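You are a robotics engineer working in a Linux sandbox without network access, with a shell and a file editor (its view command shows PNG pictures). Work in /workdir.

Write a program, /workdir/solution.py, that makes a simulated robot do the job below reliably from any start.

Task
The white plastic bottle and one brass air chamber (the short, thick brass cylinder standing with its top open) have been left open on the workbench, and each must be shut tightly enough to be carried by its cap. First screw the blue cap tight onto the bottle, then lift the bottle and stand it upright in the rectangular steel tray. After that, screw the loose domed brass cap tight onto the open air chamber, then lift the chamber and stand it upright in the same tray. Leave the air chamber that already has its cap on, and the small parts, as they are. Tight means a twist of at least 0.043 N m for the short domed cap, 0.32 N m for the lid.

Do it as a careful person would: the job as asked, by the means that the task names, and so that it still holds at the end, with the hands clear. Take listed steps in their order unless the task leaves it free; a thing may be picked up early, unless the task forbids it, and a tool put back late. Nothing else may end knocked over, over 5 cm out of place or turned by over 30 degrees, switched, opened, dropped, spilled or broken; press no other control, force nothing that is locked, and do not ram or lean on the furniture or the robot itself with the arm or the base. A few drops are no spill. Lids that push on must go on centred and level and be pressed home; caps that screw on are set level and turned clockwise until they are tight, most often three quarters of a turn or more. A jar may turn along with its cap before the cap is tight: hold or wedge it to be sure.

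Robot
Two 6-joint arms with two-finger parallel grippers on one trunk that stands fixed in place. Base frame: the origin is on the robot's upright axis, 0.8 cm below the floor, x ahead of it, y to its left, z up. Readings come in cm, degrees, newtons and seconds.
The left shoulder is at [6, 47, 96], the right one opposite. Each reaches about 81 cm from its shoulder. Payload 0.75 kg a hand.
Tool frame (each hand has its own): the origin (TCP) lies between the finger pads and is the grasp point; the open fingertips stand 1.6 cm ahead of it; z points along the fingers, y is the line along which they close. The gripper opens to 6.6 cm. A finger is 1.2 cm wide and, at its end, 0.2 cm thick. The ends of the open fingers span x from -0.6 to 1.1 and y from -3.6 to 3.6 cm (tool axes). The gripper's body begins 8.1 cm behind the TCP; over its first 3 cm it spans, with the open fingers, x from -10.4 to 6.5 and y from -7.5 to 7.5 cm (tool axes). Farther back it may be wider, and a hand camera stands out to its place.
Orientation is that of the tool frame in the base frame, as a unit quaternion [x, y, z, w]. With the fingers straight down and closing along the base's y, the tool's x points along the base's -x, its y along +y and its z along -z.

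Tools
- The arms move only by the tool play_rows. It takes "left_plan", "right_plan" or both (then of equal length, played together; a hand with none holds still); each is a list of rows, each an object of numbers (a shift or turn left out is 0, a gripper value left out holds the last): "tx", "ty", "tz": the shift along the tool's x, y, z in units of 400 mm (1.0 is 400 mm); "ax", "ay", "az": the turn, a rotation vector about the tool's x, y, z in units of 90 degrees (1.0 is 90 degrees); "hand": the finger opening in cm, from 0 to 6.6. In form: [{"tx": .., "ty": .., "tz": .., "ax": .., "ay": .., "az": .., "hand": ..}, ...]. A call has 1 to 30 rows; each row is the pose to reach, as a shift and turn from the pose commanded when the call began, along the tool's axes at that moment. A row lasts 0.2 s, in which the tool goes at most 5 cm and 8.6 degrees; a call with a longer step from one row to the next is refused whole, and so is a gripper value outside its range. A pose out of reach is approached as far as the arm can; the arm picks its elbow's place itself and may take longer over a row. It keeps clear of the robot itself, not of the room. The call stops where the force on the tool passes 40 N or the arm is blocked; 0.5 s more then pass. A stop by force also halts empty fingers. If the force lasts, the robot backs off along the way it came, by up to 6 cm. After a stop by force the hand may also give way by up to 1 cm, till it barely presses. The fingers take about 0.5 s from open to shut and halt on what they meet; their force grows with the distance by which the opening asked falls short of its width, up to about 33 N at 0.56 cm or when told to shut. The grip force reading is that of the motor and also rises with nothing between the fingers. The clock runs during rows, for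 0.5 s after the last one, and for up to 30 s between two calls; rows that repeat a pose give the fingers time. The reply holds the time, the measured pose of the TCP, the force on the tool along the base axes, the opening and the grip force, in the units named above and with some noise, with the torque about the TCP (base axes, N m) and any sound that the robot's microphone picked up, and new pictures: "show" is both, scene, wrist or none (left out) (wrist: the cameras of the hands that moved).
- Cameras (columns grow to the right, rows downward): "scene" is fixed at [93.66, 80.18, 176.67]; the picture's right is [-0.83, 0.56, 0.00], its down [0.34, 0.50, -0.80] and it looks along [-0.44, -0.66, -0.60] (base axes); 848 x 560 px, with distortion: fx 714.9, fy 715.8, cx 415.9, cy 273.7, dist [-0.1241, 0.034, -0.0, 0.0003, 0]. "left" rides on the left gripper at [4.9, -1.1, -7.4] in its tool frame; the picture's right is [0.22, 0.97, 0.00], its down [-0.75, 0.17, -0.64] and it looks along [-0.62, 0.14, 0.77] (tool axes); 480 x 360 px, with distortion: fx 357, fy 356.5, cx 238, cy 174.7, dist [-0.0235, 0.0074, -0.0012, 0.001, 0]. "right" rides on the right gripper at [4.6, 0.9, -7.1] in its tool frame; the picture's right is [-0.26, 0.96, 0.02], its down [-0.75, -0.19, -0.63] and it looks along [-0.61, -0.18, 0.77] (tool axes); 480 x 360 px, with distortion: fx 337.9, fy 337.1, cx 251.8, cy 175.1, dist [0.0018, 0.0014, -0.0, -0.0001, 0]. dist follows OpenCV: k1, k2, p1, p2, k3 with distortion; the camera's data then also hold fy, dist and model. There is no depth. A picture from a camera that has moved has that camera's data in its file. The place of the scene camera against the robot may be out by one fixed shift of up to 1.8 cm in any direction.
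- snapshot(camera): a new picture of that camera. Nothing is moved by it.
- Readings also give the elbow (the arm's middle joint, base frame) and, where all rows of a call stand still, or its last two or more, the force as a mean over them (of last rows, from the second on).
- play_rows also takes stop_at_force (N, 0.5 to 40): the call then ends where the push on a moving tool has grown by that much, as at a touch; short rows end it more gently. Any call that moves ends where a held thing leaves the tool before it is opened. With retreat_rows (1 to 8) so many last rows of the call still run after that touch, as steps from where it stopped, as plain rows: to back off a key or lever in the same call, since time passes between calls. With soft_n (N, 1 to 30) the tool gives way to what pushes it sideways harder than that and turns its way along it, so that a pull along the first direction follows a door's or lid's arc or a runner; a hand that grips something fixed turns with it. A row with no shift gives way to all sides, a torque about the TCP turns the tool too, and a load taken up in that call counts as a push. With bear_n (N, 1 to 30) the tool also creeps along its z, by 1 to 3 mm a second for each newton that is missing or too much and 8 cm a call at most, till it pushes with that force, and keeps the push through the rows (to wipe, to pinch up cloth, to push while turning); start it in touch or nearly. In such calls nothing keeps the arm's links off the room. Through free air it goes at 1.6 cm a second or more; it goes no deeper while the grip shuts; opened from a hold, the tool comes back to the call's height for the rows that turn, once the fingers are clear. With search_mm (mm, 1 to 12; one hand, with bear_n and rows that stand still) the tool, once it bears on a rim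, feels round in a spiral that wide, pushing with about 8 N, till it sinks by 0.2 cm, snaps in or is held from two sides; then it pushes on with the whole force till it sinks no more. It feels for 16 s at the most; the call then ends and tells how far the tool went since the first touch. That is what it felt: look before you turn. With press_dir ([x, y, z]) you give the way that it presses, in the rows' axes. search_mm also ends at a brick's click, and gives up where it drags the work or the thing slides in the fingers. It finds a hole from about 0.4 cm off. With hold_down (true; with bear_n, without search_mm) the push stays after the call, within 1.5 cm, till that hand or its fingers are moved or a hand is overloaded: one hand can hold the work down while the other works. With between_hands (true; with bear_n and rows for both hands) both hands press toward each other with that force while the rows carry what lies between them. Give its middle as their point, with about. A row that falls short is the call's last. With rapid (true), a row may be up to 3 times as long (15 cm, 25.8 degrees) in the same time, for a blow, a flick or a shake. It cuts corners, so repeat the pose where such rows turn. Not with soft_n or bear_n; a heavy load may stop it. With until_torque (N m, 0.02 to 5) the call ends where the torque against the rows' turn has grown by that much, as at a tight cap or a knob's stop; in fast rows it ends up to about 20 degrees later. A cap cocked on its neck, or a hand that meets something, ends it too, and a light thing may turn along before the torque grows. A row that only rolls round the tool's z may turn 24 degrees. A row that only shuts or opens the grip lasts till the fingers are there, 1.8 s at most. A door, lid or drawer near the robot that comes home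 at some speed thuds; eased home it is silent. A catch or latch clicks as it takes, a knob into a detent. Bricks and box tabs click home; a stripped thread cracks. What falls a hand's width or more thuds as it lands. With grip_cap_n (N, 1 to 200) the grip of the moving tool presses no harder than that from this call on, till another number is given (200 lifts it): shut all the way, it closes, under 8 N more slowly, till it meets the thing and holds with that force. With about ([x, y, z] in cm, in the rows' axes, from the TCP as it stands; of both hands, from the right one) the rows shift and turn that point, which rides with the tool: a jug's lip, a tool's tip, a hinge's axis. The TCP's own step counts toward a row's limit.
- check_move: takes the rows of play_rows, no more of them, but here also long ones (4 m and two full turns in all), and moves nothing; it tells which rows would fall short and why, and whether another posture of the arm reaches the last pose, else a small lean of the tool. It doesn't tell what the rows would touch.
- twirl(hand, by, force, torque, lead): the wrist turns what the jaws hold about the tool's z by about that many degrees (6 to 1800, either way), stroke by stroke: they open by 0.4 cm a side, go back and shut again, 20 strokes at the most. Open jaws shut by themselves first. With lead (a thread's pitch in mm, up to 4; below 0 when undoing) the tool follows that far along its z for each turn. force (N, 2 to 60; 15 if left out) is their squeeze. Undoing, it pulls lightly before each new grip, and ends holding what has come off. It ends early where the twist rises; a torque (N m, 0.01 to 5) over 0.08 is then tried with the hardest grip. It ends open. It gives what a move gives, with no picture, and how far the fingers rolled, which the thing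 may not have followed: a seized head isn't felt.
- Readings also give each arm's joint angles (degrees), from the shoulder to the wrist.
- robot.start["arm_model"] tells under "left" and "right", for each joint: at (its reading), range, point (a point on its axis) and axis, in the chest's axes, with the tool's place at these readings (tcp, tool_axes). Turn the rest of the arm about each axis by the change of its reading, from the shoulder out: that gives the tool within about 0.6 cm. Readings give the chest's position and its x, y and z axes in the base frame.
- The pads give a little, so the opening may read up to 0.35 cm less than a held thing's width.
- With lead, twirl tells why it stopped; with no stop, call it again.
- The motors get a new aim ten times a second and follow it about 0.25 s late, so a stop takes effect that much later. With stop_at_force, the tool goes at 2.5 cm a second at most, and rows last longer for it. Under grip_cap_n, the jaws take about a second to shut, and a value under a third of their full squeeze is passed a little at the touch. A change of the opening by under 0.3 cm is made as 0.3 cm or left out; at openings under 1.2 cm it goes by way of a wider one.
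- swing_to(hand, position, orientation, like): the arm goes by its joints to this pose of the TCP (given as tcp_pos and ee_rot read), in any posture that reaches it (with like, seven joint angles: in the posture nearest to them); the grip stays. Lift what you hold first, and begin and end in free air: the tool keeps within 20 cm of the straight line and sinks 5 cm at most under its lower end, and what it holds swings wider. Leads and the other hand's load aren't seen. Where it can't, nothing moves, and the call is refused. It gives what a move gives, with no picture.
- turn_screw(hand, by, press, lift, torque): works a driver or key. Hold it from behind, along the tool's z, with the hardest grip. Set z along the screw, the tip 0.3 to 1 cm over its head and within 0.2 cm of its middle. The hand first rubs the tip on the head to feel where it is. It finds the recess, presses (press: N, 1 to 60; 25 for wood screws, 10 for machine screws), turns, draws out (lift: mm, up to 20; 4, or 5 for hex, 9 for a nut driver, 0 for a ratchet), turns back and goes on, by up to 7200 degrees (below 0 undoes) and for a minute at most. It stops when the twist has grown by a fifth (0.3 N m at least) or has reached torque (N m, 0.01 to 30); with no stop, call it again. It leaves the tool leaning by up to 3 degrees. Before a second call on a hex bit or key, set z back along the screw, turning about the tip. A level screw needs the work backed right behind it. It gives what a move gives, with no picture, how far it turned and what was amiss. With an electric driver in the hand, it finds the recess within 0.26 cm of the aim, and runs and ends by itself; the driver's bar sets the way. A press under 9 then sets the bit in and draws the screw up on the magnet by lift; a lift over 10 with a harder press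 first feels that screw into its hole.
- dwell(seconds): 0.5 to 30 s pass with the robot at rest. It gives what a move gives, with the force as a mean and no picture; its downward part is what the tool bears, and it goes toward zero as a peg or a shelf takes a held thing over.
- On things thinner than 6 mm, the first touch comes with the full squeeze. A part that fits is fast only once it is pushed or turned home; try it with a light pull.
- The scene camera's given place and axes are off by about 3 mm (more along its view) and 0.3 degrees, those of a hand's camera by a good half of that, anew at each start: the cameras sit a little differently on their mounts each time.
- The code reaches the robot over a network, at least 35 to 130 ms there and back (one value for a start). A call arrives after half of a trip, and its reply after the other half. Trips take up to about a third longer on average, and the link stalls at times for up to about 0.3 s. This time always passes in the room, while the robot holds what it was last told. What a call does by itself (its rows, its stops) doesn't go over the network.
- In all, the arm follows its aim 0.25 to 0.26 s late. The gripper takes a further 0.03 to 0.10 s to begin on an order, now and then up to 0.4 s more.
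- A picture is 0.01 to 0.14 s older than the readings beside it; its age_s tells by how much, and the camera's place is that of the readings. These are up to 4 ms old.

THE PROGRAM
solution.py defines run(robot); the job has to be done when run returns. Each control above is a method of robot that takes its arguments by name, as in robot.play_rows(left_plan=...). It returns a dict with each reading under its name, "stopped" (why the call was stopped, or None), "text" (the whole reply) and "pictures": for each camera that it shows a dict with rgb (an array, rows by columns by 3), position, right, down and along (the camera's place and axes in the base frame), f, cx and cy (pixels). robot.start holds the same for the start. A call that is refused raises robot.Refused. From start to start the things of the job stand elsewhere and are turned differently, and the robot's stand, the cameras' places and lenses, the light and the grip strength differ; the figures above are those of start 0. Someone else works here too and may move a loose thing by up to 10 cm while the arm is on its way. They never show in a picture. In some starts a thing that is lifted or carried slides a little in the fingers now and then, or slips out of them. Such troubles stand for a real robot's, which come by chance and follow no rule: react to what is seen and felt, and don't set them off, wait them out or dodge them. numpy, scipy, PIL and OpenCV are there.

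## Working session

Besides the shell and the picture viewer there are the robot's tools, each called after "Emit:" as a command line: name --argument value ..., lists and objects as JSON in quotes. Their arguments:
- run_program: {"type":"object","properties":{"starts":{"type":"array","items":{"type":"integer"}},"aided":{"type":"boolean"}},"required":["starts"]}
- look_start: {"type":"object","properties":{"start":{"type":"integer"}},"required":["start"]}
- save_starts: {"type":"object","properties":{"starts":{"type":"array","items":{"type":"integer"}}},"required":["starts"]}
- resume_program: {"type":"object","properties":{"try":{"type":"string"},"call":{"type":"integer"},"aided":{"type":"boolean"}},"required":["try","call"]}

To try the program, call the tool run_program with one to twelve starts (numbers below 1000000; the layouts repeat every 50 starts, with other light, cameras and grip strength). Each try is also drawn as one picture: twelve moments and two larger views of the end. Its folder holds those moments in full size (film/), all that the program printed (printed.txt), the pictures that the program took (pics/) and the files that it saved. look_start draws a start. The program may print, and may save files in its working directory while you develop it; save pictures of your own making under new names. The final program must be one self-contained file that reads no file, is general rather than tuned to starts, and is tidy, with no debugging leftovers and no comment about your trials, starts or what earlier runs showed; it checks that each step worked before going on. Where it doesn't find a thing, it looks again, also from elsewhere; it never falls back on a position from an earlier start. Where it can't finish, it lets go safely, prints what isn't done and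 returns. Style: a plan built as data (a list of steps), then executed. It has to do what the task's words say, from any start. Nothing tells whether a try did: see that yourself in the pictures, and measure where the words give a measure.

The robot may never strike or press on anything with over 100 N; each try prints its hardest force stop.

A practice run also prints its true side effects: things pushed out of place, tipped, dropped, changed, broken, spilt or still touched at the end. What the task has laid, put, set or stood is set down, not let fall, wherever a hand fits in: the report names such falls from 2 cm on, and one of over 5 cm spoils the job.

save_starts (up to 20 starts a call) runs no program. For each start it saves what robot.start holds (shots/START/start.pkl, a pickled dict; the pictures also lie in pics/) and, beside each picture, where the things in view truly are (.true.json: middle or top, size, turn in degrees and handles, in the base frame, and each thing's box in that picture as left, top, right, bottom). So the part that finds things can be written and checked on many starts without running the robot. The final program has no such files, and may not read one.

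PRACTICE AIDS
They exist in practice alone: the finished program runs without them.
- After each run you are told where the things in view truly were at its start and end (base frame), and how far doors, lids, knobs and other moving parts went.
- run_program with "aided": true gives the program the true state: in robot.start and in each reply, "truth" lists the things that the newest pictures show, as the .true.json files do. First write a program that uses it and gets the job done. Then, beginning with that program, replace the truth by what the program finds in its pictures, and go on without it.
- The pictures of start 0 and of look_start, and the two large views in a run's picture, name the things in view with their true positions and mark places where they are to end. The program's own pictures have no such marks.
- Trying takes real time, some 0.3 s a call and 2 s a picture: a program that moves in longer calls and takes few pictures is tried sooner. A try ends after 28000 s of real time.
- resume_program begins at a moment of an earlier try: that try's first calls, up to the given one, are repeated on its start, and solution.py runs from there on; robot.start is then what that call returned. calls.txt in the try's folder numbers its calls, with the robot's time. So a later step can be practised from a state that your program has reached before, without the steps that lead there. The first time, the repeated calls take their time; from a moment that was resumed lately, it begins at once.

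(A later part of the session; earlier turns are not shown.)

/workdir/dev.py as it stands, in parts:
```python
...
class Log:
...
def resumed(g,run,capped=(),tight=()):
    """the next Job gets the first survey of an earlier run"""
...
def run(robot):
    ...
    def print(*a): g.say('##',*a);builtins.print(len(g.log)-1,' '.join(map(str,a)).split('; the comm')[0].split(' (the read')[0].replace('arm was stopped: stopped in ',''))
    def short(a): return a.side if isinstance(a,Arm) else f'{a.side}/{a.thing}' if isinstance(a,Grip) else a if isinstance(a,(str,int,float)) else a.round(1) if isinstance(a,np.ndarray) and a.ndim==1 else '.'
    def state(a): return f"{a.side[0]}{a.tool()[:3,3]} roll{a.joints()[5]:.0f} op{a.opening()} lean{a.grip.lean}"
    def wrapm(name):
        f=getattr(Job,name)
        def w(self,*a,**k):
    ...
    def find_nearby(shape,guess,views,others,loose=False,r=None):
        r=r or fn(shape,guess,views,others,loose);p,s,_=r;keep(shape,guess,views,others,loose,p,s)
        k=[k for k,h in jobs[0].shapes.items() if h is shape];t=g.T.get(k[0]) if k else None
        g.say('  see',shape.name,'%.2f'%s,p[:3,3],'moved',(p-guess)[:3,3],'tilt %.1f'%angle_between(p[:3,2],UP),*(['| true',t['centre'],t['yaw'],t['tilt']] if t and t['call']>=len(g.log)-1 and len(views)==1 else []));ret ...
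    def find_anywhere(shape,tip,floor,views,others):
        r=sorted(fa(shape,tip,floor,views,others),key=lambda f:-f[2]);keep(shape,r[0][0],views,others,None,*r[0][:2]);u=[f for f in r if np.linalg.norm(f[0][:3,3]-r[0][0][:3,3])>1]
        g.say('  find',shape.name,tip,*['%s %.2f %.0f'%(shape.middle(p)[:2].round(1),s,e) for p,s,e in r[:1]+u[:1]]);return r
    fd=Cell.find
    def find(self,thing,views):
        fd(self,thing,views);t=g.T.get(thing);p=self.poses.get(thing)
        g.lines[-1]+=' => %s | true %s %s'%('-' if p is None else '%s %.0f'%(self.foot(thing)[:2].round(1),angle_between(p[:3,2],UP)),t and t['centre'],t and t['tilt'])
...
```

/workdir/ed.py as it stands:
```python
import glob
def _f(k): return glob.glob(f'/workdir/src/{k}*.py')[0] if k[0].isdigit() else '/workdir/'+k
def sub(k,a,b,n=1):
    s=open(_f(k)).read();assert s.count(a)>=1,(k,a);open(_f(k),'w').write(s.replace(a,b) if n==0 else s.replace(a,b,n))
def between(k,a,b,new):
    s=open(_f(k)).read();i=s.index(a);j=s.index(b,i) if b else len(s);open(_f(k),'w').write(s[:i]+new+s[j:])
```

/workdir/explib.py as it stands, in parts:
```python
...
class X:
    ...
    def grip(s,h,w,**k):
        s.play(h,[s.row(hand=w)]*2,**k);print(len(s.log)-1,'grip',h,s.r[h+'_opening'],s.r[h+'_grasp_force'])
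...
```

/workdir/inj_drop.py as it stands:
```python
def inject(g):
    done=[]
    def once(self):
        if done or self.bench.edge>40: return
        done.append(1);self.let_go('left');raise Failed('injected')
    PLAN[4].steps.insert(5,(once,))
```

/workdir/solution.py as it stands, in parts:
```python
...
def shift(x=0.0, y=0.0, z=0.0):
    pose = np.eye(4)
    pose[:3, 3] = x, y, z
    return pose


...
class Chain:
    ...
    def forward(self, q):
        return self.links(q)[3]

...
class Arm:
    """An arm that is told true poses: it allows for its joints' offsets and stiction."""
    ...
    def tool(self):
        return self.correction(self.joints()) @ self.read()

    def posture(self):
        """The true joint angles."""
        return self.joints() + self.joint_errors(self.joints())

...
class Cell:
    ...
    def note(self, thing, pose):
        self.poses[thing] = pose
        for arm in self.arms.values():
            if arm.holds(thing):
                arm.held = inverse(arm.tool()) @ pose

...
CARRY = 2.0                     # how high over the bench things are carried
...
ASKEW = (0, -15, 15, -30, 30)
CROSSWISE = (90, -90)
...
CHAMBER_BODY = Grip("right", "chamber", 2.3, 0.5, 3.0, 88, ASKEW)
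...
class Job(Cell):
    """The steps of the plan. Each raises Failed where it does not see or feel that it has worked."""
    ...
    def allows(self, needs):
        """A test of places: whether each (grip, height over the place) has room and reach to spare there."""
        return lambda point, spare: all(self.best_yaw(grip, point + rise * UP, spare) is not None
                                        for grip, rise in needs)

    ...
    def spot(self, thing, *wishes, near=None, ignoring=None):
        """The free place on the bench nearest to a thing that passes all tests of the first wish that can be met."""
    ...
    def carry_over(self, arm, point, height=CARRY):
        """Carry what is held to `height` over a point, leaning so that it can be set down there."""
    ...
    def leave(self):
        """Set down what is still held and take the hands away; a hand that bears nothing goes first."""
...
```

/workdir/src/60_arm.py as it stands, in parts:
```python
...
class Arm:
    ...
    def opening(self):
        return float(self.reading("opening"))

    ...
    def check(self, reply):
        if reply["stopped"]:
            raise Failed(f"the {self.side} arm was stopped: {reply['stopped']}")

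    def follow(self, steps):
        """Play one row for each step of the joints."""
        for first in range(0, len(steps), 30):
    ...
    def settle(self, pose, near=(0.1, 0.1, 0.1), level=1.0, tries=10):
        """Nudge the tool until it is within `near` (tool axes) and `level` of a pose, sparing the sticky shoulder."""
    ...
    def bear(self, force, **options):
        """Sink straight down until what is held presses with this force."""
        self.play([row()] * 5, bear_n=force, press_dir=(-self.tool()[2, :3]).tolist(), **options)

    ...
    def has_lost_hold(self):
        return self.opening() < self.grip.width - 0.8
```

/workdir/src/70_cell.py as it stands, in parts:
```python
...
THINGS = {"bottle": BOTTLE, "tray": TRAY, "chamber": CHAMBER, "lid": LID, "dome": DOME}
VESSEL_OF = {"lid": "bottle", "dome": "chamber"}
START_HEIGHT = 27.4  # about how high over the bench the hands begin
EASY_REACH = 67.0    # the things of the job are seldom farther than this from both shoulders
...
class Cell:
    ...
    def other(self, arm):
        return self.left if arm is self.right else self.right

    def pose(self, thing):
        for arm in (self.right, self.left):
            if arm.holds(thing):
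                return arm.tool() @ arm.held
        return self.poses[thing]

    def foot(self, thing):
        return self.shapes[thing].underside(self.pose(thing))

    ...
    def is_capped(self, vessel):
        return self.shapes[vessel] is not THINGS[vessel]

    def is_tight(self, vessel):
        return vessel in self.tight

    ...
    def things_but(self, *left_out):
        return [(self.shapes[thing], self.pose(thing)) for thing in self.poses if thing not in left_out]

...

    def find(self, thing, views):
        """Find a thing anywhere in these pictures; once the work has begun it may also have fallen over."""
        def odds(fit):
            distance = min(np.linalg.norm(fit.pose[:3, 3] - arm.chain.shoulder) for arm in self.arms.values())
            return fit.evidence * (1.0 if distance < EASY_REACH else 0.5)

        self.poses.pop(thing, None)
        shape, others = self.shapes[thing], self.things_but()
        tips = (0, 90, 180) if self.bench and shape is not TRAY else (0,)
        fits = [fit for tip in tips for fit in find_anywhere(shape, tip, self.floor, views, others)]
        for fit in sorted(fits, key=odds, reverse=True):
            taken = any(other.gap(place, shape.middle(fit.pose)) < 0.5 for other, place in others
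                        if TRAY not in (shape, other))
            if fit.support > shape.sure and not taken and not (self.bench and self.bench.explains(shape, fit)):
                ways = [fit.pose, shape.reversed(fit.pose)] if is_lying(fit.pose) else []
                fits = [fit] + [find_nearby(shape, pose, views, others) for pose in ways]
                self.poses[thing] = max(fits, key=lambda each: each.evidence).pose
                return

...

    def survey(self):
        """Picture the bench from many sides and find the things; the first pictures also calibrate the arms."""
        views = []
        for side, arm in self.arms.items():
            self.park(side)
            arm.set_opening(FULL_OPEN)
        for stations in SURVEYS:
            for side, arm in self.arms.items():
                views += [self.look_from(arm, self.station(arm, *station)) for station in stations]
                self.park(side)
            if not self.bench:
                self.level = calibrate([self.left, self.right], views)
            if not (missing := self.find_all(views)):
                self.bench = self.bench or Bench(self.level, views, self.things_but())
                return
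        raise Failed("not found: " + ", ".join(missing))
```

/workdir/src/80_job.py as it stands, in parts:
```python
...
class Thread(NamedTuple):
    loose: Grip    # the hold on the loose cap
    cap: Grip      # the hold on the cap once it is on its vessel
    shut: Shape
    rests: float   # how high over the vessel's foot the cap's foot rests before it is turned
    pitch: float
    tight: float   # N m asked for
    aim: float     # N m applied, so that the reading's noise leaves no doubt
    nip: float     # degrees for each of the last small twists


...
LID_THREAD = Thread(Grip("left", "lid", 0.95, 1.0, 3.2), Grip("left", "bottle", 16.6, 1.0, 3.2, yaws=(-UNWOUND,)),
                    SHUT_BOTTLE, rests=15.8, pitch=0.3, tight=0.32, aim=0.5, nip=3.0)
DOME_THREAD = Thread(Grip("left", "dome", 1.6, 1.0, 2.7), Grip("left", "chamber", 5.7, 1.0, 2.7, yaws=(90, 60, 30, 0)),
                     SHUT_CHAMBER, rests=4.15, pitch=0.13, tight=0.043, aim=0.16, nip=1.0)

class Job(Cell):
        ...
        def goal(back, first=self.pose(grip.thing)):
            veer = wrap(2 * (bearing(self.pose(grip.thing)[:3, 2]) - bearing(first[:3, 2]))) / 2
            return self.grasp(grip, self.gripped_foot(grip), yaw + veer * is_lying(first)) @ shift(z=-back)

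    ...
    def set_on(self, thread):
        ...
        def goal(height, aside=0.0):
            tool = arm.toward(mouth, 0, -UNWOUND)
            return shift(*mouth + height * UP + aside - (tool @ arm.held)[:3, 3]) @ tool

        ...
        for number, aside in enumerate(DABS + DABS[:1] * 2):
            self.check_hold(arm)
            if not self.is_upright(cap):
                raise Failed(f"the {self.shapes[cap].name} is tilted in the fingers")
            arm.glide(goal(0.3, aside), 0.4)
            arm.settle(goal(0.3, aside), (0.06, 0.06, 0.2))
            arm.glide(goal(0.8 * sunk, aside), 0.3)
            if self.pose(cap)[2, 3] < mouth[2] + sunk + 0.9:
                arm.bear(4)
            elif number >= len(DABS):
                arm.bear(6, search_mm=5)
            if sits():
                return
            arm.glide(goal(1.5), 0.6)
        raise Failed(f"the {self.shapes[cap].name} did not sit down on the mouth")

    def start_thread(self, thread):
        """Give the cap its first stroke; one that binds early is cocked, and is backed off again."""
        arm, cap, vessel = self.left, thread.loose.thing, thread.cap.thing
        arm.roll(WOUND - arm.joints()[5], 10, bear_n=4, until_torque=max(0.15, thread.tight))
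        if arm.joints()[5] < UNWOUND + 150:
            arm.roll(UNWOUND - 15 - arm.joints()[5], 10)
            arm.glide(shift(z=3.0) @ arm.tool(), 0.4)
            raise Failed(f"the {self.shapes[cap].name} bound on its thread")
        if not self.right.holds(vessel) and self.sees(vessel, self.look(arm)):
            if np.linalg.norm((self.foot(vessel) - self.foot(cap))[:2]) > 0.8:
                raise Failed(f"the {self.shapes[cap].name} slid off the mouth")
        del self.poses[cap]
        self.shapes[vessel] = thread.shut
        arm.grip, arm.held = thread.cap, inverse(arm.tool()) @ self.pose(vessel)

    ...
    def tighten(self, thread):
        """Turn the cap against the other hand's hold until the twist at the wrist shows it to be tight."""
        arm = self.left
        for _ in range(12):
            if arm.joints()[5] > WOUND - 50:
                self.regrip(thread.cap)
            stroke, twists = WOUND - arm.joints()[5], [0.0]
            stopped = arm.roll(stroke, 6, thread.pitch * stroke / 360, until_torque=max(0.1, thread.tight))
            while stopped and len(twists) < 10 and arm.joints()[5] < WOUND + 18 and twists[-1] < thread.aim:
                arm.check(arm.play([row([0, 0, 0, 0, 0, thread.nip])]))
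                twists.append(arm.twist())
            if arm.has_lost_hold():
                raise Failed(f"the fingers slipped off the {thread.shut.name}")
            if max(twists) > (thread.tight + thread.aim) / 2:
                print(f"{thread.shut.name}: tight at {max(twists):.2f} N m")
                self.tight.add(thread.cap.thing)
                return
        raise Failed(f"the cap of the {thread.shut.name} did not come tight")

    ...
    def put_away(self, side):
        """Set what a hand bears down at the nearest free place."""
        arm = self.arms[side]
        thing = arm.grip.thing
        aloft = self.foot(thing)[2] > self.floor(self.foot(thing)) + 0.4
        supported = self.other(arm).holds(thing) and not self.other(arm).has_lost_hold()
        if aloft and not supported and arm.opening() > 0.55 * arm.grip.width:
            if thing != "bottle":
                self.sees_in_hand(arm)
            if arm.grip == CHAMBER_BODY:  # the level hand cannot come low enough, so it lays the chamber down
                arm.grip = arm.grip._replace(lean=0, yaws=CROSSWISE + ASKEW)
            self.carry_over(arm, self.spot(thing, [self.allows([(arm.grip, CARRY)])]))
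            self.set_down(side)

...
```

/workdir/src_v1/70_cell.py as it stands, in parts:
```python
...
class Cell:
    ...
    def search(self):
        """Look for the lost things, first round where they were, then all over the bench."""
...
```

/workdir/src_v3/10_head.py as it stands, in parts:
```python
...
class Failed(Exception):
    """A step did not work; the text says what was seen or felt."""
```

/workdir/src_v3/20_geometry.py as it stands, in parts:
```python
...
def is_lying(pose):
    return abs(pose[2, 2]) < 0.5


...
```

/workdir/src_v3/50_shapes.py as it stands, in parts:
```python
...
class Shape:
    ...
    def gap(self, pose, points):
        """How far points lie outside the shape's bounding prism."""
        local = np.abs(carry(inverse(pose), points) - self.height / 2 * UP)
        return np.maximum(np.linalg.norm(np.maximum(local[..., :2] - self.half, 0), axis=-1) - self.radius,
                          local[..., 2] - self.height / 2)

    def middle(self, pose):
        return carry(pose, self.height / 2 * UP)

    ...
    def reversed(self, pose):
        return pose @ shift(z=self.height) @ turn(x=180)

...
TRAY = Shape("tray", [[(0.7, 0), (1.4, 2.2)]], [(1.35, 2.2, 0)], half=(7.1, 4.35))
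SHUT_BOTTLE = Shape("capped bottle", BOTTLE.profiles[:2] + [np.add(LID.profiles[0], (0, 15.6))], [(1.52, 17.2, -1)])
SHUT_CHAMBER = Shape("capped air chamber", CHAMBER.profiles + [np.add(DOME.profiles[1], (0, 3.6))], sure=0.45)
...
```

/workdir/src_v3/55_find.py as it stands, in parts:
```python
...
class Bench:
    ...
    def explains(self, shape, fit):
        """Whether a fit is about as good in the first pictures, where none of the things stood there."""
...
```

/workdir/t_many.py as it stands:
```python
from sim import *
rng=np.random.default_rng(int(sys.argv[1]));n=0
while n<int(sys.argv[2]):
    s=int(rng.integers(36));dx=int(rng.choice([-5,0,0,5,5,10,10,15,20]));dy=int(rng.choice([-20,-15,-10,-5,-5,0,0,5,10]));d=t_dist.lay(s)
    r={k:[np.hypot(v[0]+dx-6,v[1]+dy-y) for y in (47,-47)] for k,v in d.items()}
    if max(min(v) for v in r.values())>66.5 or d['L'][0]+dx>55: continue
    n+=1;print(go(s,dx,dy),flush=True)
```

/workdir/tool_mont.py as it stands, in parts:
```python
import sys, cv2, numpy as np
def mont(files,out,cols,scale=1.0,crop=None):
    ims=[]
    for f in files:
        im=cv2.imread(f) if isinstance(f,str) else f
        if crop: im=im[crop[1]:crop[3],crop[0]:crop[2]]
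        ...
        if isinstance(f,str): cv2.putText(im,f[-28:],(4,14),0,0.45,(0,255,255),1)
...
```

```bash
cd /workdir && cp -r src src_v4 && python - <<'E'
from ed import *
sub('60','''            raise Failed(f"the {self.side} arm was stopped: {reply['stopped']}")
''','''            raise Failed(f"the {self.side} arm was stopped: {reply['stopped']}")
        if self.grip and self.has_lost_hold():
            raise Failed(f"the {self.grip.thing} slipped out of the {self.side} hand")
''')
sub('80','''if aloft and not supported and arm.opening() > 0.55 * arm.grip.width:''','''if aloft and not supported and not arm.has_lost_hold():''')
sub('80','''                arm.bear(4)
            elif''','''                arm.settle(goal(sunk, aside), (0.12, 0.12, 2.0), tries=2)
                arm.bear(4)
            elif''')
sub('80','''self.foot(cap))[:2]) > 0.8:''','''self.foot(cap))[:2]) > 0.36:''')
between('70','    def find(self, thing, views):','    def survey(self):','''    def search(self, shape, views):
        """The best fit of a shape anywhere in these pictures, or None; once the work has begun it may have fallen."""
        def odds(fit):
            distance = min(np.linalg.norm(fit.pose[:3, 3] - arm.chain.shoulder) for arm in self.arms.values())
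            return fit.evidence * (1.0 if distance < EASY_REACH else 0.5)

        others, tips = self.things_but(), (0, 90, 180) if self.bench and shape is not TRAY else (0,)
        fits = [fit for tip in tips for fit in find_anywhere(shape, tip, self.floor, views, others)]
        for fit in sorted(fits, key=odds, reverse=True):
            taken = any(other.gap(place, shape.middle(fit.pose)) < 0.5 for other, place in others
                        if TRAY not in (shape, other))
            if fit.support > shape.sure and not taken and not (self.bench and self.bench.explains(shape, fit)):
                ways = [fit.pose, shape.reversed(fit.pose)] if is_lying(fit.pose) else []
                fits = [fit] + [find_nearby(shape, pose, views, others) for pose in ways]
                return max(fits, key=lambda each: each.evidence)
        return None

    def find(self, thing, views, *shapes):
        """Find a thing in whichever of these shapes shows best."""
        self.poses.pop(thing, None)
        if fits := [(fit, shape) for shape in shapes if (fit := self.search(shape, views))]:
            fit, self.shapes[thing] = max(fits, key=lambda each: each[0].evidence)
            self.poses[thing] = fit.pose

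    def find_all(self, views):
        """Find all things anew, and see which caps are on where that is in doubt; returns the names of the missing."""
        self.poses = {}
        for thing in THINGS:
            if not self.is_tight(VESSEL_OF.get(thing)):
                self.find(thing, views, self.shapes[thing])
        for cap, vessel in VESSEL_OF.items():
            if self.bench and self.is_capped(vessel) == (cap in self.poses):
                self.find(vessel, views, THINGS[vessel], SHUT[vessel])
                if self.is_capped(vessel):
                    self.poses.pop(cap, None)
        return [shape.name for thing, shape in self.shapes.items()
                if thing not in self.poses and not (thing in VESSEL_OF and self.is_capped(VESSEL_OF[thing]))]

''')
sub('70','''VESSEL_OF = {''','''SHUT = {"bottle": SHUT_BOTTLE, "chamber": SHUT_CHAMBER}
VESSEL_OF = {''')
sub('80','''    shut: Shape
''','')
sub('80','SHUT_BOTTLE, rests','rests');sub('80','SHUT_CHAMBER, rests','rests')
sub('80','self.shapes[vessel] = thread.shut','self.shapes[vessel] = SHUT[vessel]')
sub('80','''        arm = self.left
        for _ in range(12):''','''        arm, name = self.left, self.shapes[thread.loose.thing].name
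        for _ in range(12):''')
sub('80','slipped off the {thread.shut.name}','slipped off the {name}')
sub('80','''print(f"{thread.shut.name}: tight''','''print(f"the {name} is tight''')
sub('80','the cap of the {thread.shut.name} did','the {name} did')
sub('dev.py','''    def find(self,thing,views):
        fd(self,thing,views);''','''    def find(self,thing,views,*shapes):
        fd(self,thing,views,*shapes);''')
sub('inj_drop.py','insert(5','insert(6')
E
grep -n "shut\b" src/*.py | head; cat src/*.py | awk 'length>120'; cat offl.py | head -40; grep -n "has_lost_hold" src/*.py
```

```text
import glob,pickle,time,sys
exec(''.join(open(f).read() for f in sorted(glob.glob('/workdir/src/*.py'))))
from tool_mont import mont
np.set_printoptions(precision=2,suppress=True,linewidth=200)
class Fake:
    def __init__(s,st): s.start=st if 'left' in (st.get('pictures') or {}) else dict(pickle.load(open('/workdir/shots/0/start.pkl','rb')),**{k:v for k,v in st.items() if k!='pictures'})
def replay(run):
    L=pickle.load(open(f'/workdir/runs/{run}/log.pkl','rb'))
    link=Link(Fake(L[0][2]));arms={h:Arm(link,h) for h in('left','right')};V=[]
    for i,(n,k,r) in enumerate(L):
        link.readings.update(r)
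        for h,p in (r.get('pictures') or {}).items():
            if h in arms:
                if isinstance(p['rgb'],bytes): p=dict(p,rgb=cv2.imdecode(np.frombuffer(p['rgb'],np.uint8),1))
                v=View(arms[h],p);v.call=i;v.truth=r.get('truth');V.append(v)
    return L,arms,V
def tr(L): return {t['name']:t for l in L[::-1] for t in l[2].get('truth') or []}
NM={'bottle of cleaning concentrate':BOTTLE,'lid':LID,'air chamber':CHAMBER,'short domed cap':DOME,'steel parts tray':TRAY}
def draw(shape,pose,v,size=300,others=(),pad=10):
    P,N,_=outline(shape,pose,v,unobstructed(v,carry(pose,shape.height/2*UP),others))
    if len(P)<8: return None
    u=v.project(carry(pose,P));lo,hi=u.min(0),u.max(0);c=(lo+hi)/2;w=(hi-lo).max()+2*pad;s=size/w
    A=np.array([[s,0,size/2-s*c[0]],[0,s,size/2-s*c[1]]])
    im=cv2.warpAffine((255*(v.rgb[...,::-1]/255.)**.75).astype(np.uint8),A,(size,size),flags=cv2.INTER_CUBIC)
    for p in u@A[:,:2].T+A[:,2]: cv2.circle(im,tuple(np.round(p*8).astype(int)),7,(0,255,0),-1,cv2.LINE_AA,3)
    cv2.putText(im,str(getattr(v,'call','')),(2,12),0,.4,(0,255,255))
    return im
def replay2(run,state):
    z,P,A,model=pickle.load(open(f'/workdir/runs/{state}/state.pkl','rb'))
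    L=pickle.load(open(f'/workdir/runs/{run}/log.pkl','rb'));_,arms,_=replay(state);link=arms['left'].link;V=[]
    for a,v in zip(arms.values(),A): a.offsets,a.sag,a.mount_error,a.mount=v
    for i,(n,k,r) in enumerate(L):
        link.readings.update(r)
        for h,p in (r.get('pictures') or {}).items():
            if h in arms and i:
                v=View(arms[h],dict(p,rgb=cv2.imdecode(np.frombuffer(p['rgb'],np.uint8),1)));v.call=i;v.truth=r.get('truth');V.append(v)
    return z,P,V
SH={s.name:s for s in (BOTTLE,LID,CHAMBER,DOME,TRAY,SHUT_BOTTLE,SHUT_CHAMBER)}
def fits(run,survey=None):
    """[(shape,guess,views,others,loose,pose,support)] of a dev run"""
src/60_arm.py:121:        if self.grip and self.has_lost_hold():
src/60_arm.py:181:    def has_lost_hold(self):
src/80_job.py:144:        if arm.has_lost_hold():
src/80_job.py:387:            if arm.has_lost_hold():
src/80_job.py:449:        supported = self.other(arm).holds(thing) and not self.other(arm).has_lost_hold()
src/80_job.py:450:        if aloft and not supported and not arm.has_lost_hold():
src/80_job.py:468:            return 0 if not arm.grip or arm.has_lost_hold() else 1 if arm.grip == CHAMBER_BODY else 2
```

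```bash
cd /workdir && export OMP_NUM_THREADS=1 OPENBLAS_NUM_THREADS=1 && python - <<'E'
from ed import *
sub('80','''            if arm.has_lost_hold():
                raise Failed(f"the fingers slipped off the {name}")
''','')
E
nproc; (for s in 11 12 13; do timeout 500 python t_many.py $s 6 > o_$s 2>&1 & done; wait); cat o_11 o_12 o_13; rm o_1?; cat src/*.py dev.py inj_drop.py > solution.py; python -c "import solution"; python -m pyflakes <(cat src/*.py) 2>&1 | head
```

```text
1
4:0:5 ok lifts8 least 5.0 5.1 10s
17:10:0 ok lifts8 least 4.6 5.3 9s
25:-5:-5 ok lifts8 least 4.8 5.2 9s
5:5:10 ok lifts7 least 4.8 5.4 7s
19:-5:-5 ok lifts8 least 5.0 5.4 9s
4:10:10 ok lifts9 least 3.1 4.8 8s
22:0:10 ok lifts8 least 5.1 5.1 8s
34:-5:-15 ok lifts8 least 5.3 7.2 8s
7:0:0 ok lifts9 least 4.6 5.3 8s
12:5:-10 ok lifts9 least 4.5 5.3 11s
34:10:0 ok lifts10 least 2.0 4.6 8s
4:0:10 ok lifts8 least 5.2 5.2 8s
30:-5:5 ok lifts6 least 4.5 5.2 8s
33:0:-15 ok lifts10 least 4.9 5.5 11s
2:15:10 ok lifts11 least 3.5 2.7 19s
21:10:5 ok lifts9 least 3.3 4.9 7s
10:5:5 ok lifts10 least 3.2 4.5 7s
32:-5:0 ok lifts8 least 4.6 5.2 6s
python3.13: No module named pyflakes
```

Emit:
run_program --starts '[7,9,10]' --aided true

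```text
start 7: the program ran to its end; ended at 859 s after 516 calls; force stops 0; side effects: none; picture: runs/042_start7/film.png
truly, at the start (base frame, cm): bottle of cleaning concentrate middle [47.6, -3.2, 96.2], turned -30.0 degrees; parts tray top [39.5, -24.9, 88.2], turned 67.0 degrees; air chamber middle [50.9, 15.6, 89.9], turned -97.0 degrees; lid middle [38.9, 8.2, 88.6], turned -93.0 degrees; short domed cap middle [42.6, 23.0, 89.8], turned -93.0 degrees; steel parts tray middle [39.5, -24.9, 88.9], turned 67.0 degrees; threaded pipe nipple middle [55.6, 7.1, 88.4], turned -79.0 degrees; threaded pipe nipple middle [56.1, 5.9, 88.4], turned -80.0 degrees; threaded pipe nipple middle [56.6, 4.7, 88.4], turned -80.0 degrees; threaded pipe nipple middle [56.9, 3.3, 88.4], turned -83.0 degrees; threaded pipe nipple middle [56.9, 2.0, 88.4], turned -84.0 degrees; knurled ring nut middle [57.6, -7.9, 88.2], turned -133.0 degrees; threaded pipe nipple middle [57.4, 0.8, 88.4], turned -82.0 degrees; threaded pipe nipple middle [57.7, -1.8, 88.4], turned -82.0 degrees; threaded pipe nipple middle [57.5, -0.5, 88.4], turned -83.0 degrees; threaded pipe nipple middle [58.3, -3.0, 88.4], turned -83.0 degrees
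truly, at the end (base frame, cm): bottle of cleaning concentrate middle [41.8, -21.7, 96.6], turned -40.0 degrees; parts tray top [39.5, -24.9, 88.2], turned 67.0 degrees; air chamber middle [35.9, -28.7, 90.3], turned -24.0 degrees; short domed cap middle [35.9, -28.7, 93.9], turned 128.0 degrees; lid middle [41.8, -21.7, 104.5], turned 114.0 degrees; steel parts tray middle [39.5, -24.9, 88.9], turned 67.0 degrees; parts scale tare button middle [35.2, 67.9, 89.7], slid to -0.0 (shut 0.0, open 0.2); clamp ram middle [58.3, -45.8, 104.8], slid to 0.0 (shut 0.0, open 3.2); clamp lever middle [60.4, -43.7, 108.8], turned to 0.0 degrees (shut 0.0, open 90.0); hand pump middle [56.8, -55.8, 100.1], slid to -0.0 (shut 0.0, open 4.0); sealing pad middle [58.3, -45.8, 98.1], slid to -0.0 (shut 0.0, open 1.3); vent button middle [56.0, -51.2, 91.0], slid to -0.0 (shut 0.0, open 0.4)
truly, parts that move: parts scale tare button slides from 0 (shut) to 2 (open) mm: -0 at the start, -0 to -0 on the way, -0 at the end; cleaner timer turns from 0 (shut) to 270 (open) degrees: 0 at the start, 0 to 0 on the way, 0 at the end; vent button slides from 0 (shut) to 4 (open) mm: -0 at the start, -0 to -0 on the way, -0 at the end; sealing pad slides from 0 (shut) to 13 (open) mm: -0 at the start, -0 to -0 on the way, -0 at the end; clamp lever turns from 0 (shut) to 90 (open) degrees: 0 at the start, 0 to 0 on the way, 0 at the end; clamp ram slides from 0 (shut) to 32 (open) mm: 0 at the start, 0 to 0 on the way, 0 at the end; hand pump slides from 0 (shut) to 40 (open) mm: -0 at the start, -0 to -0 on the way, -0 at the end
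145 the blue cap is tight at 0.64 N m
286 injected
289 while taking the hands away: swing_to was refused: it found no way there; nothing moved
470 the domed cap is tight at 0.23 N m

start 9: the program ran to its end; ended at 1058 s after 619 calls; force stops 0; side effects: none; picture: runs/042_start9/film.png
truly, at the start (base frame, cm): bottle of cleaning concentrate middle [46.4, 2.5, 95.7], turned 143.0 degrees; parts tray top [40.6, -15.8, 87.7], turned 53.0 degrees; air chamber middle [47.7, 24.4, 89.4], turned -105.0 degrees; lid middle [38.6, 12.2, 88.1], turned -92.0 degrees; steel parts tray middle [40.6, -15.8, 88.4], turned 53.0 degrees; short domed cap middle [42.2, 27.1, 89.3], turned -92.0 degrees; threaded pipe nipple middle [55.4, 11.3, 87.9], turned -79.0 degrees; knurled ring nut middle [56.7, -5.3, 87.7], turned -127.0 degrees; threaded pipe nipple middle [55.8, 10.1, 87.9], turned -79.0 degrees; threaded pipe nipple middle [56.4, 8.9, 87.9], turned -79.0 degrees; threaded pipe nipple middle [56.6, 7.5, 87.9], turned -83.0 degrees; threaded pipe nipple middle [56.6, 6.2, 87.9], turned -83.0 degrees; threaded pipe nipple middle [57.5, 2.4, 87.9], turned -82.0 degrees; threaded pipe nipple middle [58.2, 1.2, 87.9], turned -82.0 degrees; threaded pipe nipple middle [57.3, 3.7, 87.9], turned -83.0 degrees; threaded pipe nipple middle [57.2, 5.0, 87.9], turned -82.0 degrees
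truly, at the end (base frame, cm): bottle of cleaning concentrate middle [43.3, -13.4, 96.1], turned 136.0 degrees; parts tray top [40.6, -15.8, 87.7], turned 53.0 degrees; air chamber middle [36.2, -18.0, 89.8], turned -43.0 degrees; short domed cap middle [36.2, -18.0, 93.4], turned 116.0 degrees; lid middle [43.3, -13.4, 104.0], turned 96.0 degrees; clamp ram middle [58.4, -41.6, 104.3], slid to 0.0 (shut 0.0, open 3.2); clamp lever middle [60.5, -39.5, 108.3], turned to 0.0 degrees (shut 0.0, open 90.0); hand pump middle [56.9, -51.6, 99.6], slid to -0.0 (shut 0.0, open 4.0); sealing pad middle [58.4, -41.6, 97.6], slid to -0.0 (shut 0.0, open 1.3); parts scale tare button middle [34.5, 72.0, 89.2], slid to -0.0 (shut 0.0, open 0.2); steel parts tray middle [40.6, -15.8, 88.4], turned 53.0 degrees; vent button middle [56.1, -47.0, 90.5], slid to -0.0 (shut 0.0, open 0.4); lid of the wax tin middle [51.6, -60.4, 89.2], turned -92.0 degrees; tin of wax middle [51.6, -60.4, 88.4], turned -92.0 degrees
truly, parts that move: parts scale tare button slides from 0 (shut) to 2 (open) mm: -0 at the start, -0 to -0 on the way, -0 at the end; cleaner timer turns from 0 (shut) to 270 (open) degrees: 0 at the start, 0 to 0 on the way, 0 at the end; clamp lever turns from 0 (shut) to 90 (open) degrees: 0 at the start, 0 to 0 on the way, 0 at the end; clamp ram slides from 0 (shut) to 32 (open) mm: 0 at the start, 0 to 0 on the way, 0 at the end; hand pump slides from 0 (shut) to 40 (open) mm: -0 at the start, -0 to -0 on the way, -0 at the end; sealing pad slides from 0 (shut) to 13 (open) mm: -0 at the start, -0 to -0 on the way, -0 at the end; vent button slides from 0 (shut) to 4 (open) mm: -0 at the start, -0 to -0 on the way, -0 at the end
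145 the blue cap is tight at 0.55 N m
255 injected
258 while taking the hands away: swing_to was refused: it found no way there; nothing moved
434 the domed cap is tight at 0.24 N m
457 the right row 8 (right hand): the held thing left the tool

start 10: the program ran to its end; ended at 680 s after 417 calls; force stops 0; side effects: none; picture: runs/042_start10/film.png
truly, at the start (base frame, cm): bottle of cleaning concentrate middle [42.6, -1.6, 95.4], turned -165.0 degrees; parts tray top [47.8, -29.9, 87.4], turned 111.0 degrees; air chamber middle [55.1, 15.1, 89.1], turned -8.0 degrees; lid middle [44.3, 7.8, 87.8], turned -86.0 degrees; short domed cap middle [46.3, 23.0, 89.0], turned -86.0 degrees; steel parts tray middle [47.8, -29.9, 88.1], turned 111.0 degrees; threaded pipe nipple middle [61.0, 8.7, 87.7], turned -73.0 degrees; threaded pipe nipple middle [61.6, 7.5, 87.7], turned -73.0 degrees; threaded pipe nipple middle [62.3, 6.4, 87.7], turned -73.0 degrees; threaded pipe nipple middle [62.7, 5.0, 87.7], turned -77.0 degrees; threaded pipe nipple middle [62.9, 3.7, 87.7], turned -77.0 degrees
truly, at the end (base frame, cm): bottle of cleaning concentrate middle [47.4, -26.6, 95.8], turned 170.0 degrees; parts tray top [47.8, -29.9, 87.4], turned 111.0 degrees; air chamber middle [47.6, -34.0, 89.5], turned 168.0 degrees; lid middle [47.4, -26.6, 103.8], turned 121.0 degrees; short domed cap middle [47.6, -34.0, 93.1], turned -93.0 degrees; steel parts tray middle [47.8, -29.9, 88.1], turned 111.0 degrees
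truly, parts that move: cleaner timer turns from 0 (shut) to 270 (open) degrees: 0 at the start, 0 to 0 on the way, 0 at the end; clamp ram slides from 0 (shut) to 32 (open) mm: 0 at the start, 0 to 0 on the way, 0 at the end; clamp lever turns from 0 (shut) to 90 (open) degrees: 0 at the start, 0 to 0 on the way, 0 at the end; sealing pad slides from 0 (shut) to 13 (open) mm: -0 at the start, -0 to -0 on the way, -0 at the end; vent button slides from 0 (shut) to 4 (open) mm: -0 at the start, -0 to -0 on the way, -0 at the end; hand pump slides from 0 (shut) to 40 (open) mm: -0 at the start, -0 to -0 on the way, -0 at the end; gauge needle turns from 0 (shut) to 275 (open) degrees: -0 at the start, -0 to -0 on the way, -0 at the end
141 the blue cap is tight at 0.57 N m
275 injected
278 while taking the hands away: swing_to was refused: it found no way there; nothing moved
368 the domed cap is tight at 0.30 N m
```

```bash
cd /workdir && cat tr.sh; ./tr.sh 042_start7 270 300; grep -n "is_swing" -A8 src/20_geometry.py | head -40; sed -n 60,149p src/20_geometry.py
```

```text
#!/bin/bash
# tr.sh run a b : trace lines without the survey's candidates
awk -v a=$2 -v b=$3 '$1>=a && $1<=b' runs/$1/trace.txt | awk '!/ find / || /=>/' | sed 's/ 180 \[.*=>/ =>/; s/  */ /g' | cut -c1-200
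271 see capped air chamber 0.71 [50.2 17.92 89.53] moved [ 0.02 -0.02 0. ] tilt 0.8 | true [49.7, 18.0, 91.5] 167.0 0
271 lift left -> l[50.07 18.04 96.19] roll-148 op2.57 lean0.0 t441
272 carry_over left [38. 10. 87.7] -> l[38.1 9.96 96.14] roll-88 op2.57 lean0.0 t447
273 see capped air chamber 0.71 [37.94 9.83 89.43] moved [-0.04 -0.05 -0.04] tilt 0.7 | true [37.6, 10.1, 91.4] 91.0 1
274 carry_over left [38. 10. 87.7] 5.5 -> l[38.01 10.16 99.91] roll-88 op2.57 lean0.0 t448
275 see capped air chamber 0.85 [38.06 10.22 93.34] moved [0.15 0.18 0.14] tilt 2.4 | true [37.6, 10.3, 95.2] 91.0 1
279 see capped air chamber 0.75 [38.13 10.43 93.06] moved [ 0.07 0.2 -0.31] tilt 2.4 | true [37.6, 10.3, 95.2] 91.0 1
281 see capped air chamber 0.73 [38.17 10.5 93.06] moved [ 0.04 0.07 -0. ] tilt 2.6 | true [37.6, 10.3, 95.2] 91.0 1
284 take right/chamber -> l[38.03 10.16 99.96] roll-88 op2.55 lean0.0 r[37.89 10.05 95.4 ] roll0 op2.9 lean88 t463
286 let_go left -> r[37.88 10.02 95.29] roll0 op2.9 lean88 t466
286 ## injected
289 see capped air chamber 0.80 [38.31 10.47 92.97] moved [0.17 0. 0.03] tilt 3.1 | true [37.6, 10.3, 95.1] 91.0 1
289 ## while taking the hands away: swing_to was refused: it found no way there; nothing moved
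291 let_go right -> t474
293 leave -> t480
125:    def is_swing(self, start, end):
126-        """Whether a move passes near the straight wrist, where it has to be made by the joints."""
127-        return start[4] * end[4] < 0 or min(abs(start[4]), abs(end[4])) < 6
128-
129-    def line(self, start, end, shares):
130-        """Joint angles at these shares of a move; the tool goes straight unless the move is a swing."""
131-        first, last = self.forward(start)[:3, 3], self.forward(end)[:3, 3]
132-        for share in shares:
133-            q = start + share * (end - start)
--
136:            straight = None if self.is_swing(start, end) else self.solve(pose, twist=q[3])
137-            yield q if straight is None else straight
138-
139-    def carried(self, q, position):
140-        """Joint angles with the tool taken, as it leans, to a position, or as far toward it as the arm reaches."""
141-        pose, outward = self.forward(q), (position - self.shoulder) * [1, 1, 0]
142-        pose = turn(z=bearing(outward) - bearing(pose[:3, 3] - self.shoulder)) @ pose
143-        for short in range(30):
144-            pose[:3, 3] = position - short * unit(outward)

def robust_fit(residuals, start, spread, scale, rounds=3, centre=0.0):
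    """Gauss-Newton with a Cauchy loss of width `scale` and a Gaussian prior on the unknowns."""
    x, spread = np.array(start, float), np.asarray(spread, float)
    for _ in range(rounds):
        r = residuals(x) / scale
        slopes = np.stack([(residuals(x + 1e-3 * d) / scale - r) / 1e-3 for d in np.diag(spread)], 1)
        weighted = slopes.T / (1.0 + r * r)
        x -= spread * np.linalg.solve(weighted @ slopes + np.eye(len(x)), weighted @ r + (x - centre) / spread)
    return x


class Chain:
    """One arm's six joints: waist, shoulder, elbow, forearm roll, wrist pitch and wrist roll."""

    USED = [0, 1, 3, 4, 5, 6]

    def __init__(self, model, chest):
        points = np.array(model["point"] + [model["tcp"]])
        self.shoulder = points[1] + chest
        self.upper, self.fore, self.hand = np.linalg.norm(np.diff(points[[1, 3, 5, 7]], axis=0), axis=1)
        self.crook = angle_between(points[5] - points[3], points[3] - points[1]) - model["at"][3]
        mirror = np.sign(model["axis"][0][2])
        self.signs = np.array([mirror, 1, 1, mirror, 1, mirror])
        self.low, self.high = np.array(model["range"])[self.USED].T

    def from_reading(self, angles):
        return np.array(angles)[self.USED] * self.signs

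    def to_reading(self, joints):
        return np.insert(joints * self.signs, 2, 0.0).tolist()

    def links(self, q):
        """Frames at the shoulder, the elbow, the wrist and the tool."""
        shoulder = shift(*self.shoulder) @ turn(z=q[0]) @ turn(y=q[1])
        elbow = shoulder @ turn(y=-self.crook) @ shift(z=self.upper) @ turn(y=q[2] + self.crook)
        wrist = elbow @ shift(z=self.fore) @ turn(z=q[3]) @ turn(y=q[4])
        return shoulder, elbow, wrist, wrist @ turn(z=q[5]) @ shift(z=self.hand)

    def forward(self, q):
        return self.links(q)[3]

    def axes(self, q):
        """Each joint's axis and a point on it."""
        shoulder, elbow, wrist, _ = (frame[:3].T for frame in self.links(q))
        return (np.array([UP, shoulder[1], elbow[1], elbow[2], wrist[1], wrist[2]]),
                np.array([shoulder[3], shoulder[3], elbow[3], wrist[3], wrist[3], wrist[3]]))

    def solve(self, pose, margin=0.0, twist=0.0):
        """Elbow-up joint angles for a tool pose, with the forearm roll near `twist`; None if it is out of reach."""
        wrist = pose[:3, 3] - self.hand * pose[:3, 2] - self.shoulder
        span = np.linalg.norm(wrist)
        if not 12.0 < span < self.upper + self.fore - margin:
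            return None
        elbow = np.arccos((span ** 2 - self.upper ** 2 - self.fore ** 2) / (2 * self.upper * self.fore))
        lift = (np.arctan2(np.hypot(*wrist[:2]), wrist[2])
                - np.arctan2(self.fore * np.sin(elbow), self.upper + self.fore * np.cos(elbow)))
        waist, lift, elbow = bearing(wrist), np.degrees(lift) + self.crook, np.degrees(elbow) - self.crook
        rest = turn(y=-lift - elbow) @ turn(z=-waist) @ pose
        twist = twist + wrap(2 * (bearing(rest[:3, 2]) - twist)) / 2
        rest = turn(z=-twist) @ rest
        pitch = bearing(rest[[2, 0], 2])
        q = np.array([waist, lift, elbow, twist, pitch, bearing((turn(y=-pitch) @ rest)[:3, 0])])
        return q if np.all((q > self.low + 2 * margin) & (q < self.high - 2 * margin)) else None

    def is_swing(self, start, end):
        """Whether a move passes near the straight wrist, where it has to be made by the joints."""
        return start[4] * end[4] < 0 or min(abs(start[4]), abs(end[4])) < 6

    def line(self, start, end, shares):
        """Joint angles at these shares of a move; the tool goes straight unless the move is a swing."""
        first, last = self.forward(start)[:3, 3], self.forward(end)[:3, 3]
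        for share in shares:
            q = start + share * (end - start)
            pose = self.forward(q)
            pose[:3, 3] = first + share * (last - first)
            straight = None if self.is_swing(start, end) else self.solve(pose, twist=q[3])
            yield q if straight is None else straight

    def carried(self, q, position):
        """Joint angles with the tool taken, as it leans, to a position, or as far toward it as the arm reaches."""
        pose, outward = self.forward(q), (position - self.shoulder) * [1, 1, 0]
        pose = turn(z=bearing(outward) - bearing(pose[:3, 3] - self.shoulder)) @ pose
        for short in range(30):
            pose[:3, 3] = position - short * unit(outward)
            if (found := self.solve(pose, REACH, q[3])) is not None:
                return found
        return q
```

```bash
cd /workdir && export OMP_NUM_THREADS=1 OPENBLAS_NUM_THREADS=1 && sed -n 285,295p runs/042_start7/calls.txt | cut -c1-250; cat inj_probe.py | head -30; cat > inj_lay.py <<'E'
def inject(g):
    global _run
    resumed(g,'042_start7',capped=('bottle','chamber'),tight=('bottle',))
    def _run(g):
        j=Job(g);a=j.right
        j.poses['bottle']=shift(42.2,-21.7,88.1);j.poses['chamber']=shift(38.31,10.47,92.97)
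        a.grip=CHAMBER_BODY;j.note('chamber',j.poses['chamber'])
        print('posture',a.posture())
        sw=Arm.swing
        def swing(s,q): print('swing from',s.posture(),s.tool()[:3,3],'to',q,s.chain.forward(q)[:3,3]);sw(s,q)
        Arm.swing=swing
        lay=a.grip._replace(lean=0,yaws=CROSSWISE+ASKEW)
        p=np.r_[j.foot('chamber')[:2],j.level]
        for h0,h1 in ((5.5,6.5),(8,9),(12,13),(18,19)):
            try:
                a.grip=CHAMBER_BODY;j.carry_over(a,p,h0)
                a.grip=lay;j.carry_over(a,p,h1);print('ok',h0,h1);break
            except Failed as f: print(h0,h1,f)
        j.leave()
E
cat src/*.py dev.py inj_lay.py > solution.py
```

```text
285 464.2 s play_rows
286 466.4 s play_rows
287 468.1 s play_rows
288 470.0 s swing_to
289 470.1 s snapshot
290 471.7 s play_rows
291 474.1 s play_rows
292 476.8 s play_rows
293 480.0 s swing_to
294 481.2 s play_rows
295 483.3 s play_rows
def inject(g):
    def probe(self,thread):
        arm,cap,vessel=self.left,'lid','bottle';mouth=carry(self.pose(vessel),16.8*UP);R=[]
        def goal(h,dx=0,dy=0):
            tool=arm.toward(mouth,0,-UNWOUND);return shift(*mouth+h*UP-(tool@arm.held)[:3,3])@tool@shift(dx,dy)
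        self.travel(arm,goal(2.));self.check_hold(arm)
        P=sorted(itertools.product(np.arange(-2,3)*.09,repeat=2),key=lambda p:np.hypot(*p))[:21]
        for p in P:
            arm.glide(goal(.3,*p),.4);arm.settle(goal(.3,*p),(.04,.04,.15));e=lambda:(self.pose(cap)[:3,3]-mouth)@arm.tool()[:3,:3];a=e()
            arm.glide(goal(-.7,*p),.3);R.append(np.r_[a,e()]);arm.glide(goal(1.,*p),.6)
        np.save('probe.npy',R);globals().update(ROUNDS=0);Job.leave=lambda s:None;raise Failed('probed')
    PLAN[0].steps[-2]=(probe,LID_THREAD)
```

Emit:
resume_program --try "042_start7" --call 289

```text
start 7: the program ran to its end; ended at 504 s after 12 calls; force stops 0; side effects: chamber tipped; chamber was dropped, not set down; air chamber was let fall 16 cm into its place; picture: runs/043_start7/film.png
truly, at the start (base frame, cm): bottle of cleaning concentrate middle [47.6, -3.2, 96.2], turned -30.0 degrees; parts tray top [39.5, -24.9, 88.2], turned 67.0 degrees; air chamber middle [50.9, 15.6, 89.9], turned -97.0 degrees; lid middle [38.9, 8.2, 88.6], turned -93.0 degrees; short domed cap middle [42.6, 23.0, 89.8], turned -93.0 degrees; steel parts tray middle [39.5, -24.9, 88.9], turned 67.0 degrees; threaded pipe nipple middle [55.6, 7.1, 88.4], turned -79.0 degrees; threaded pipe nipple middle [56.1, 5.9, 88.4], turned -80.0 degrees; threaded pipe nipple middle [56.6, 4.7, 88.4], turned -80.0 degrees; threaded pipe nipple middle [56.9, 3.3, 88.4], turned -83.0 degrees; threaded pipe nipple middle [56.9, 2.0, 88.4], turned -84.0 degrees; knurled ring nut middle [57.6, -7.9, 88.2], turned -133.0 degrees; threaded pipe nipple middle [57.4, 0.8, 88.4], turned -82.0 degrees; threaded pipe nipple middle [57.7, -1.8, 88.4], turned -82.0 degrees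; threaded pipe nipple middle [57.5, -0.5, 88.4], turned -83.0 degrees; threaded pipe nipple middle [58.3, -3.0, 88.4], turned -83.0 degrees
truly, at the end (base frame, cm): bottle of cleaning concentrate middle [41.8, -21.7, 96.6], turned -40.0 degrees; parts tray top [39.5, -24.9, 88.2], turned 67.0 degrees; air chamber middle [40.4, 7.7, 89.3], turned -6.0 degrees; lid middle [41.8, -21.7, 104.5], turned 114.0 degrees; steel parts tray middle [39.5, -24.9, 88.9], turned 67.0 degrees; parts scale tare button middle [35.2, 67.9, 89.7], slid to -0.0 (shut 0.0, open 0.2); clamp ram middle [58.3, -45.8, 104.8], slid to 0.0 (shut 0.0, open 3.2); hand pump middle [56.8, -55.8, 100.1], slid to -0.0 (shut 0.0, open 4.0); sealing pad middle [58.3, -45.8, 98.1], slid to -0.0 (shut 0.0, open 1.3); vent button middle [56.0, -51.2, 91.0], slid to -0.0 (shut 0.0, open 0.4)
truly, parts that move: parts scale tare button slides from 0 (shut) to 2 (open) mm: -0 at the start, -0 to -0 on the way, -0 at the end; cleaner timer turns from 0 (shut) to 270 (open) degrees: 0 at the start, 0 to 0 on the way, 0 at the end; clamp ram slides from 0 (shut) to 32 (open) mm: 0 at the start, 0 to 0 on the way, 0 at the end; hand pump slides from 0 (shut) to 40 (open) mm: -0 at the start, -0 to -0 on the way, -0 at the end; sealing pad slides from 0 (shut) to 13 (open) mm: -0 at the start, -0 to -0 on the way, -0 at the end; vent button slides from 0 (shut) to 4 (open) mm: -0 at the start, -0 to -0 on the way, -0 at the end
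0 posture [ 60.84  37.76  94.29   0.09 -39.95  -0.35]
3 5.5 6.5 there is no room for the capped air chamber
5 8 9 there is no room for the capped air chamber
6 12 13 there is no room for the capped air chamber
7 18 19 there is no room for the capped air chamber
8 swing from [ 60.84  24.46  89.27   1.79 -21.95  -1.75] [ 38.03   9.87 108.14] to [ 58.37  35.58  63.94   0.    80.48 -91.63] [33.22 -2.83 91.99]
8 while taking the hands away: swing_to was refused: it found no way there; nothing moved
10 swing from [ 60.74  11.86 104.98   0.19 -27.45  -0.15] [ 34.73   4.2  110.85] to [ 17.36 -32.44 100.51   0.   111.93  17.36] [ 22.   -42.   115.73]
```

```bash
cd /workdir && python - <<'E'
from ed import *
sub('inj_lay.py',"p=np.r_[j.foot('chamber')[:2],j.level]","p=j.spot('chamber',[j.allows([(lay,CARRY)])])")
sub('inj_lay.py',"for h0,h1 in ((5.5,6.5),(8,9),(12,13),(18,19)):","for h0,h1 in ((0,4),(0,6),(0,8),(0,11),(0,15)):")
sub('inj_lay.py',"                a.grip=CHAMBER_BODY;j.carry_over(a,p,h0)\n","")
E
cat src/*.py dev.py inj_lay.py > solution.py
```

```text
(no output)
```

Emit:
resume_program --try "042_start7" --call 289

```text
start 7: the program ran to its end; ended at 500 s after 10 calls; force stops 0; side effects: chamber tipped; picture: runs/044_start7/film.png
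truly, at the start (base frame, cm): bottle of cleaning concentrate middle [47.6, -3.2, 96.2], turned -30.0 degrees; parts tray top [39.5, -24.9, 88.2], turned 67.0 degrees; air chamber middle [50.9, 15.6, 89.9], turned -97.0 degrees; lid middle [38.9, 8.2, 88.6], turned -93.0 degrees; short domed cap middle [42.6, 23.0, 89.8], turned -93.0 degrees; steel parts tray middle [39.5, -24.9, 88.9], turned 67.0 degrees; threaded pipe nipple middle [55.6, 7.1, 88.4], turned -79.0 degrees; threaded pipe nipple middle [56.1, 5.9, 88.4], turned -80.0 degrees; threaded pipe nipple middle [56.6, 4.7, 88.4], turned -80.0 degrees; threaded pipe nipple middle [56.9, 3.3, 88.4], turned -83.0 degrees; threaded pipe nipple middle [56.9, 2.0, 88.4], turned -84.0 degrees; knurled ring nut middle [57.6, -7.9, 88.2], turned -133.0 degrees; threaded pipe nipple middle [57.4, 0.8, 88.4], turned -82.0 degrees; threaded pipe nipple middle [57.7, -1.8, 88.4], turned -82.0 degrees; threaded pipe nipple middle [57.5, -0.5, 88.4], turned -83.0 degrees; threaded pipe nipple middle [58.3, -3.0, 88.4], turned -83.0 degrees
truly, at the end (base frame, cm): bottle of cleaning concentrate middle [41.8, -21.7, 96.6], turned -40.0 degrees; parts tray top [39.5, -24.9, 88.2], turned 67.0 degrees; air chamber middle [55.8, -4.7, 89.3], turned 159.0 degrees; lid middle [41.8, -21.7, 104.5], turned 114.0 degrees; steel parts tray middle [39.5, -24.9, 88.9], turned 67.0 degrees; parts scale tare button middle [35.2, 67.9, 89.7], slid to -0.0 (shut 0.0, open 0.2); clamp ram middle [58.3, -45.8, 104.8], slid to 0.0 (shut 0.0, open 3.2); hand pump middle [56.8, -55.8, 100.1], slid to -0.0 (shut 0.0, open 4.0); sealing pad middle [58.3, -45.8, 98.1], slid to -0.0 (shut 0.0, open 1.3); vent button middle [56.0, -51.2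, 91.0], slid to -0.0 (shut 0.0, open 0.4)
truly, parts that move: parts scale tare button slides from 0 (shut) to 2 (open) mm: -0 at the start, -0 to -0 on the way, -0 at the end; clamp ram slides from 0 (shut) to 32 (open) mm: 0 at the start, 0 to 0 on the way, 0 at the end; hand pump slides from 0 (shut) to 40 (open) mm: -0 at the start, -0 to -0 on the way, -0 at the end; sealing pad slides from 0 (shut) to 13 (open) mm: -0 at the start, -0 to -0 on the way, -0 at the end; vent button slides from 0 (shut) to 4 (open) mm: -0 at the start, -0 to -0 on the way, -0 at the end
0 posture [ 60.84  37.76  94.29   0.09 -39.95  -0.35]
0 swing from [ 60.84  37.76  94.29   0.09 -39.95  -0.35] [37.89 10.02 95.28] to [ 58.34  34.81  61.42   0.    83.77 -91.65] [33.22 -2.88 93.99]
0 0 4 swing_to was refused: it found no way there; nothing moved
0 swing from [ 60.84  37.76  94.29   0.09 -39.95  -0.35] [37.89 10.02 95.28] to [ 58.34  34.42  58.27   0.    87.32 -91.65] [33.22 -2.88 95.99]
0 0 6 swing_to was refused: it found no way there; nothing moved
0 swing from [ 60.84  37.76  94.29   0.09 -39.95  -0.35] [37.89 10.02 95.28] to [ 58.34  34.34  54.57   0.    91.08 -91.65] [33.22 -2.88 97.99]
0 0 8 swing_to was refused: it found no way there; nothing moved
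0 swing from [ 60.84  37.76  94.29   0.09 -39.95  -0.35] [37.89 10.02 95.28] to [ 58.34  34.99  47.71   0.    97.3  -91.65] [ 33.22  -2.88 100.99]
0 0 11 swing_to was refused: it found no way there; nothing moved
0 0 15 there is no room for the capped air chamber
1 swing from [ 60.84  37.76  94.29   0.09 -39.95  -0.35] [37.89 10.02 95.28] to [ 58.37  35.12  61.64   0.    83.25 -91.62] [33.24 -2.79 93.6 ]
1 while taking the hands away: swing_to was refused: it found no way there; nothing moved
4 swing from [ 60.74   8.76  98.47   0.39 -12.45  -0.25] [ 34.85   4.46 114.27] to [ 17.36 -32.44 100.51   0.   111.93  17.36] [ 22.   -42.   115.73]
```

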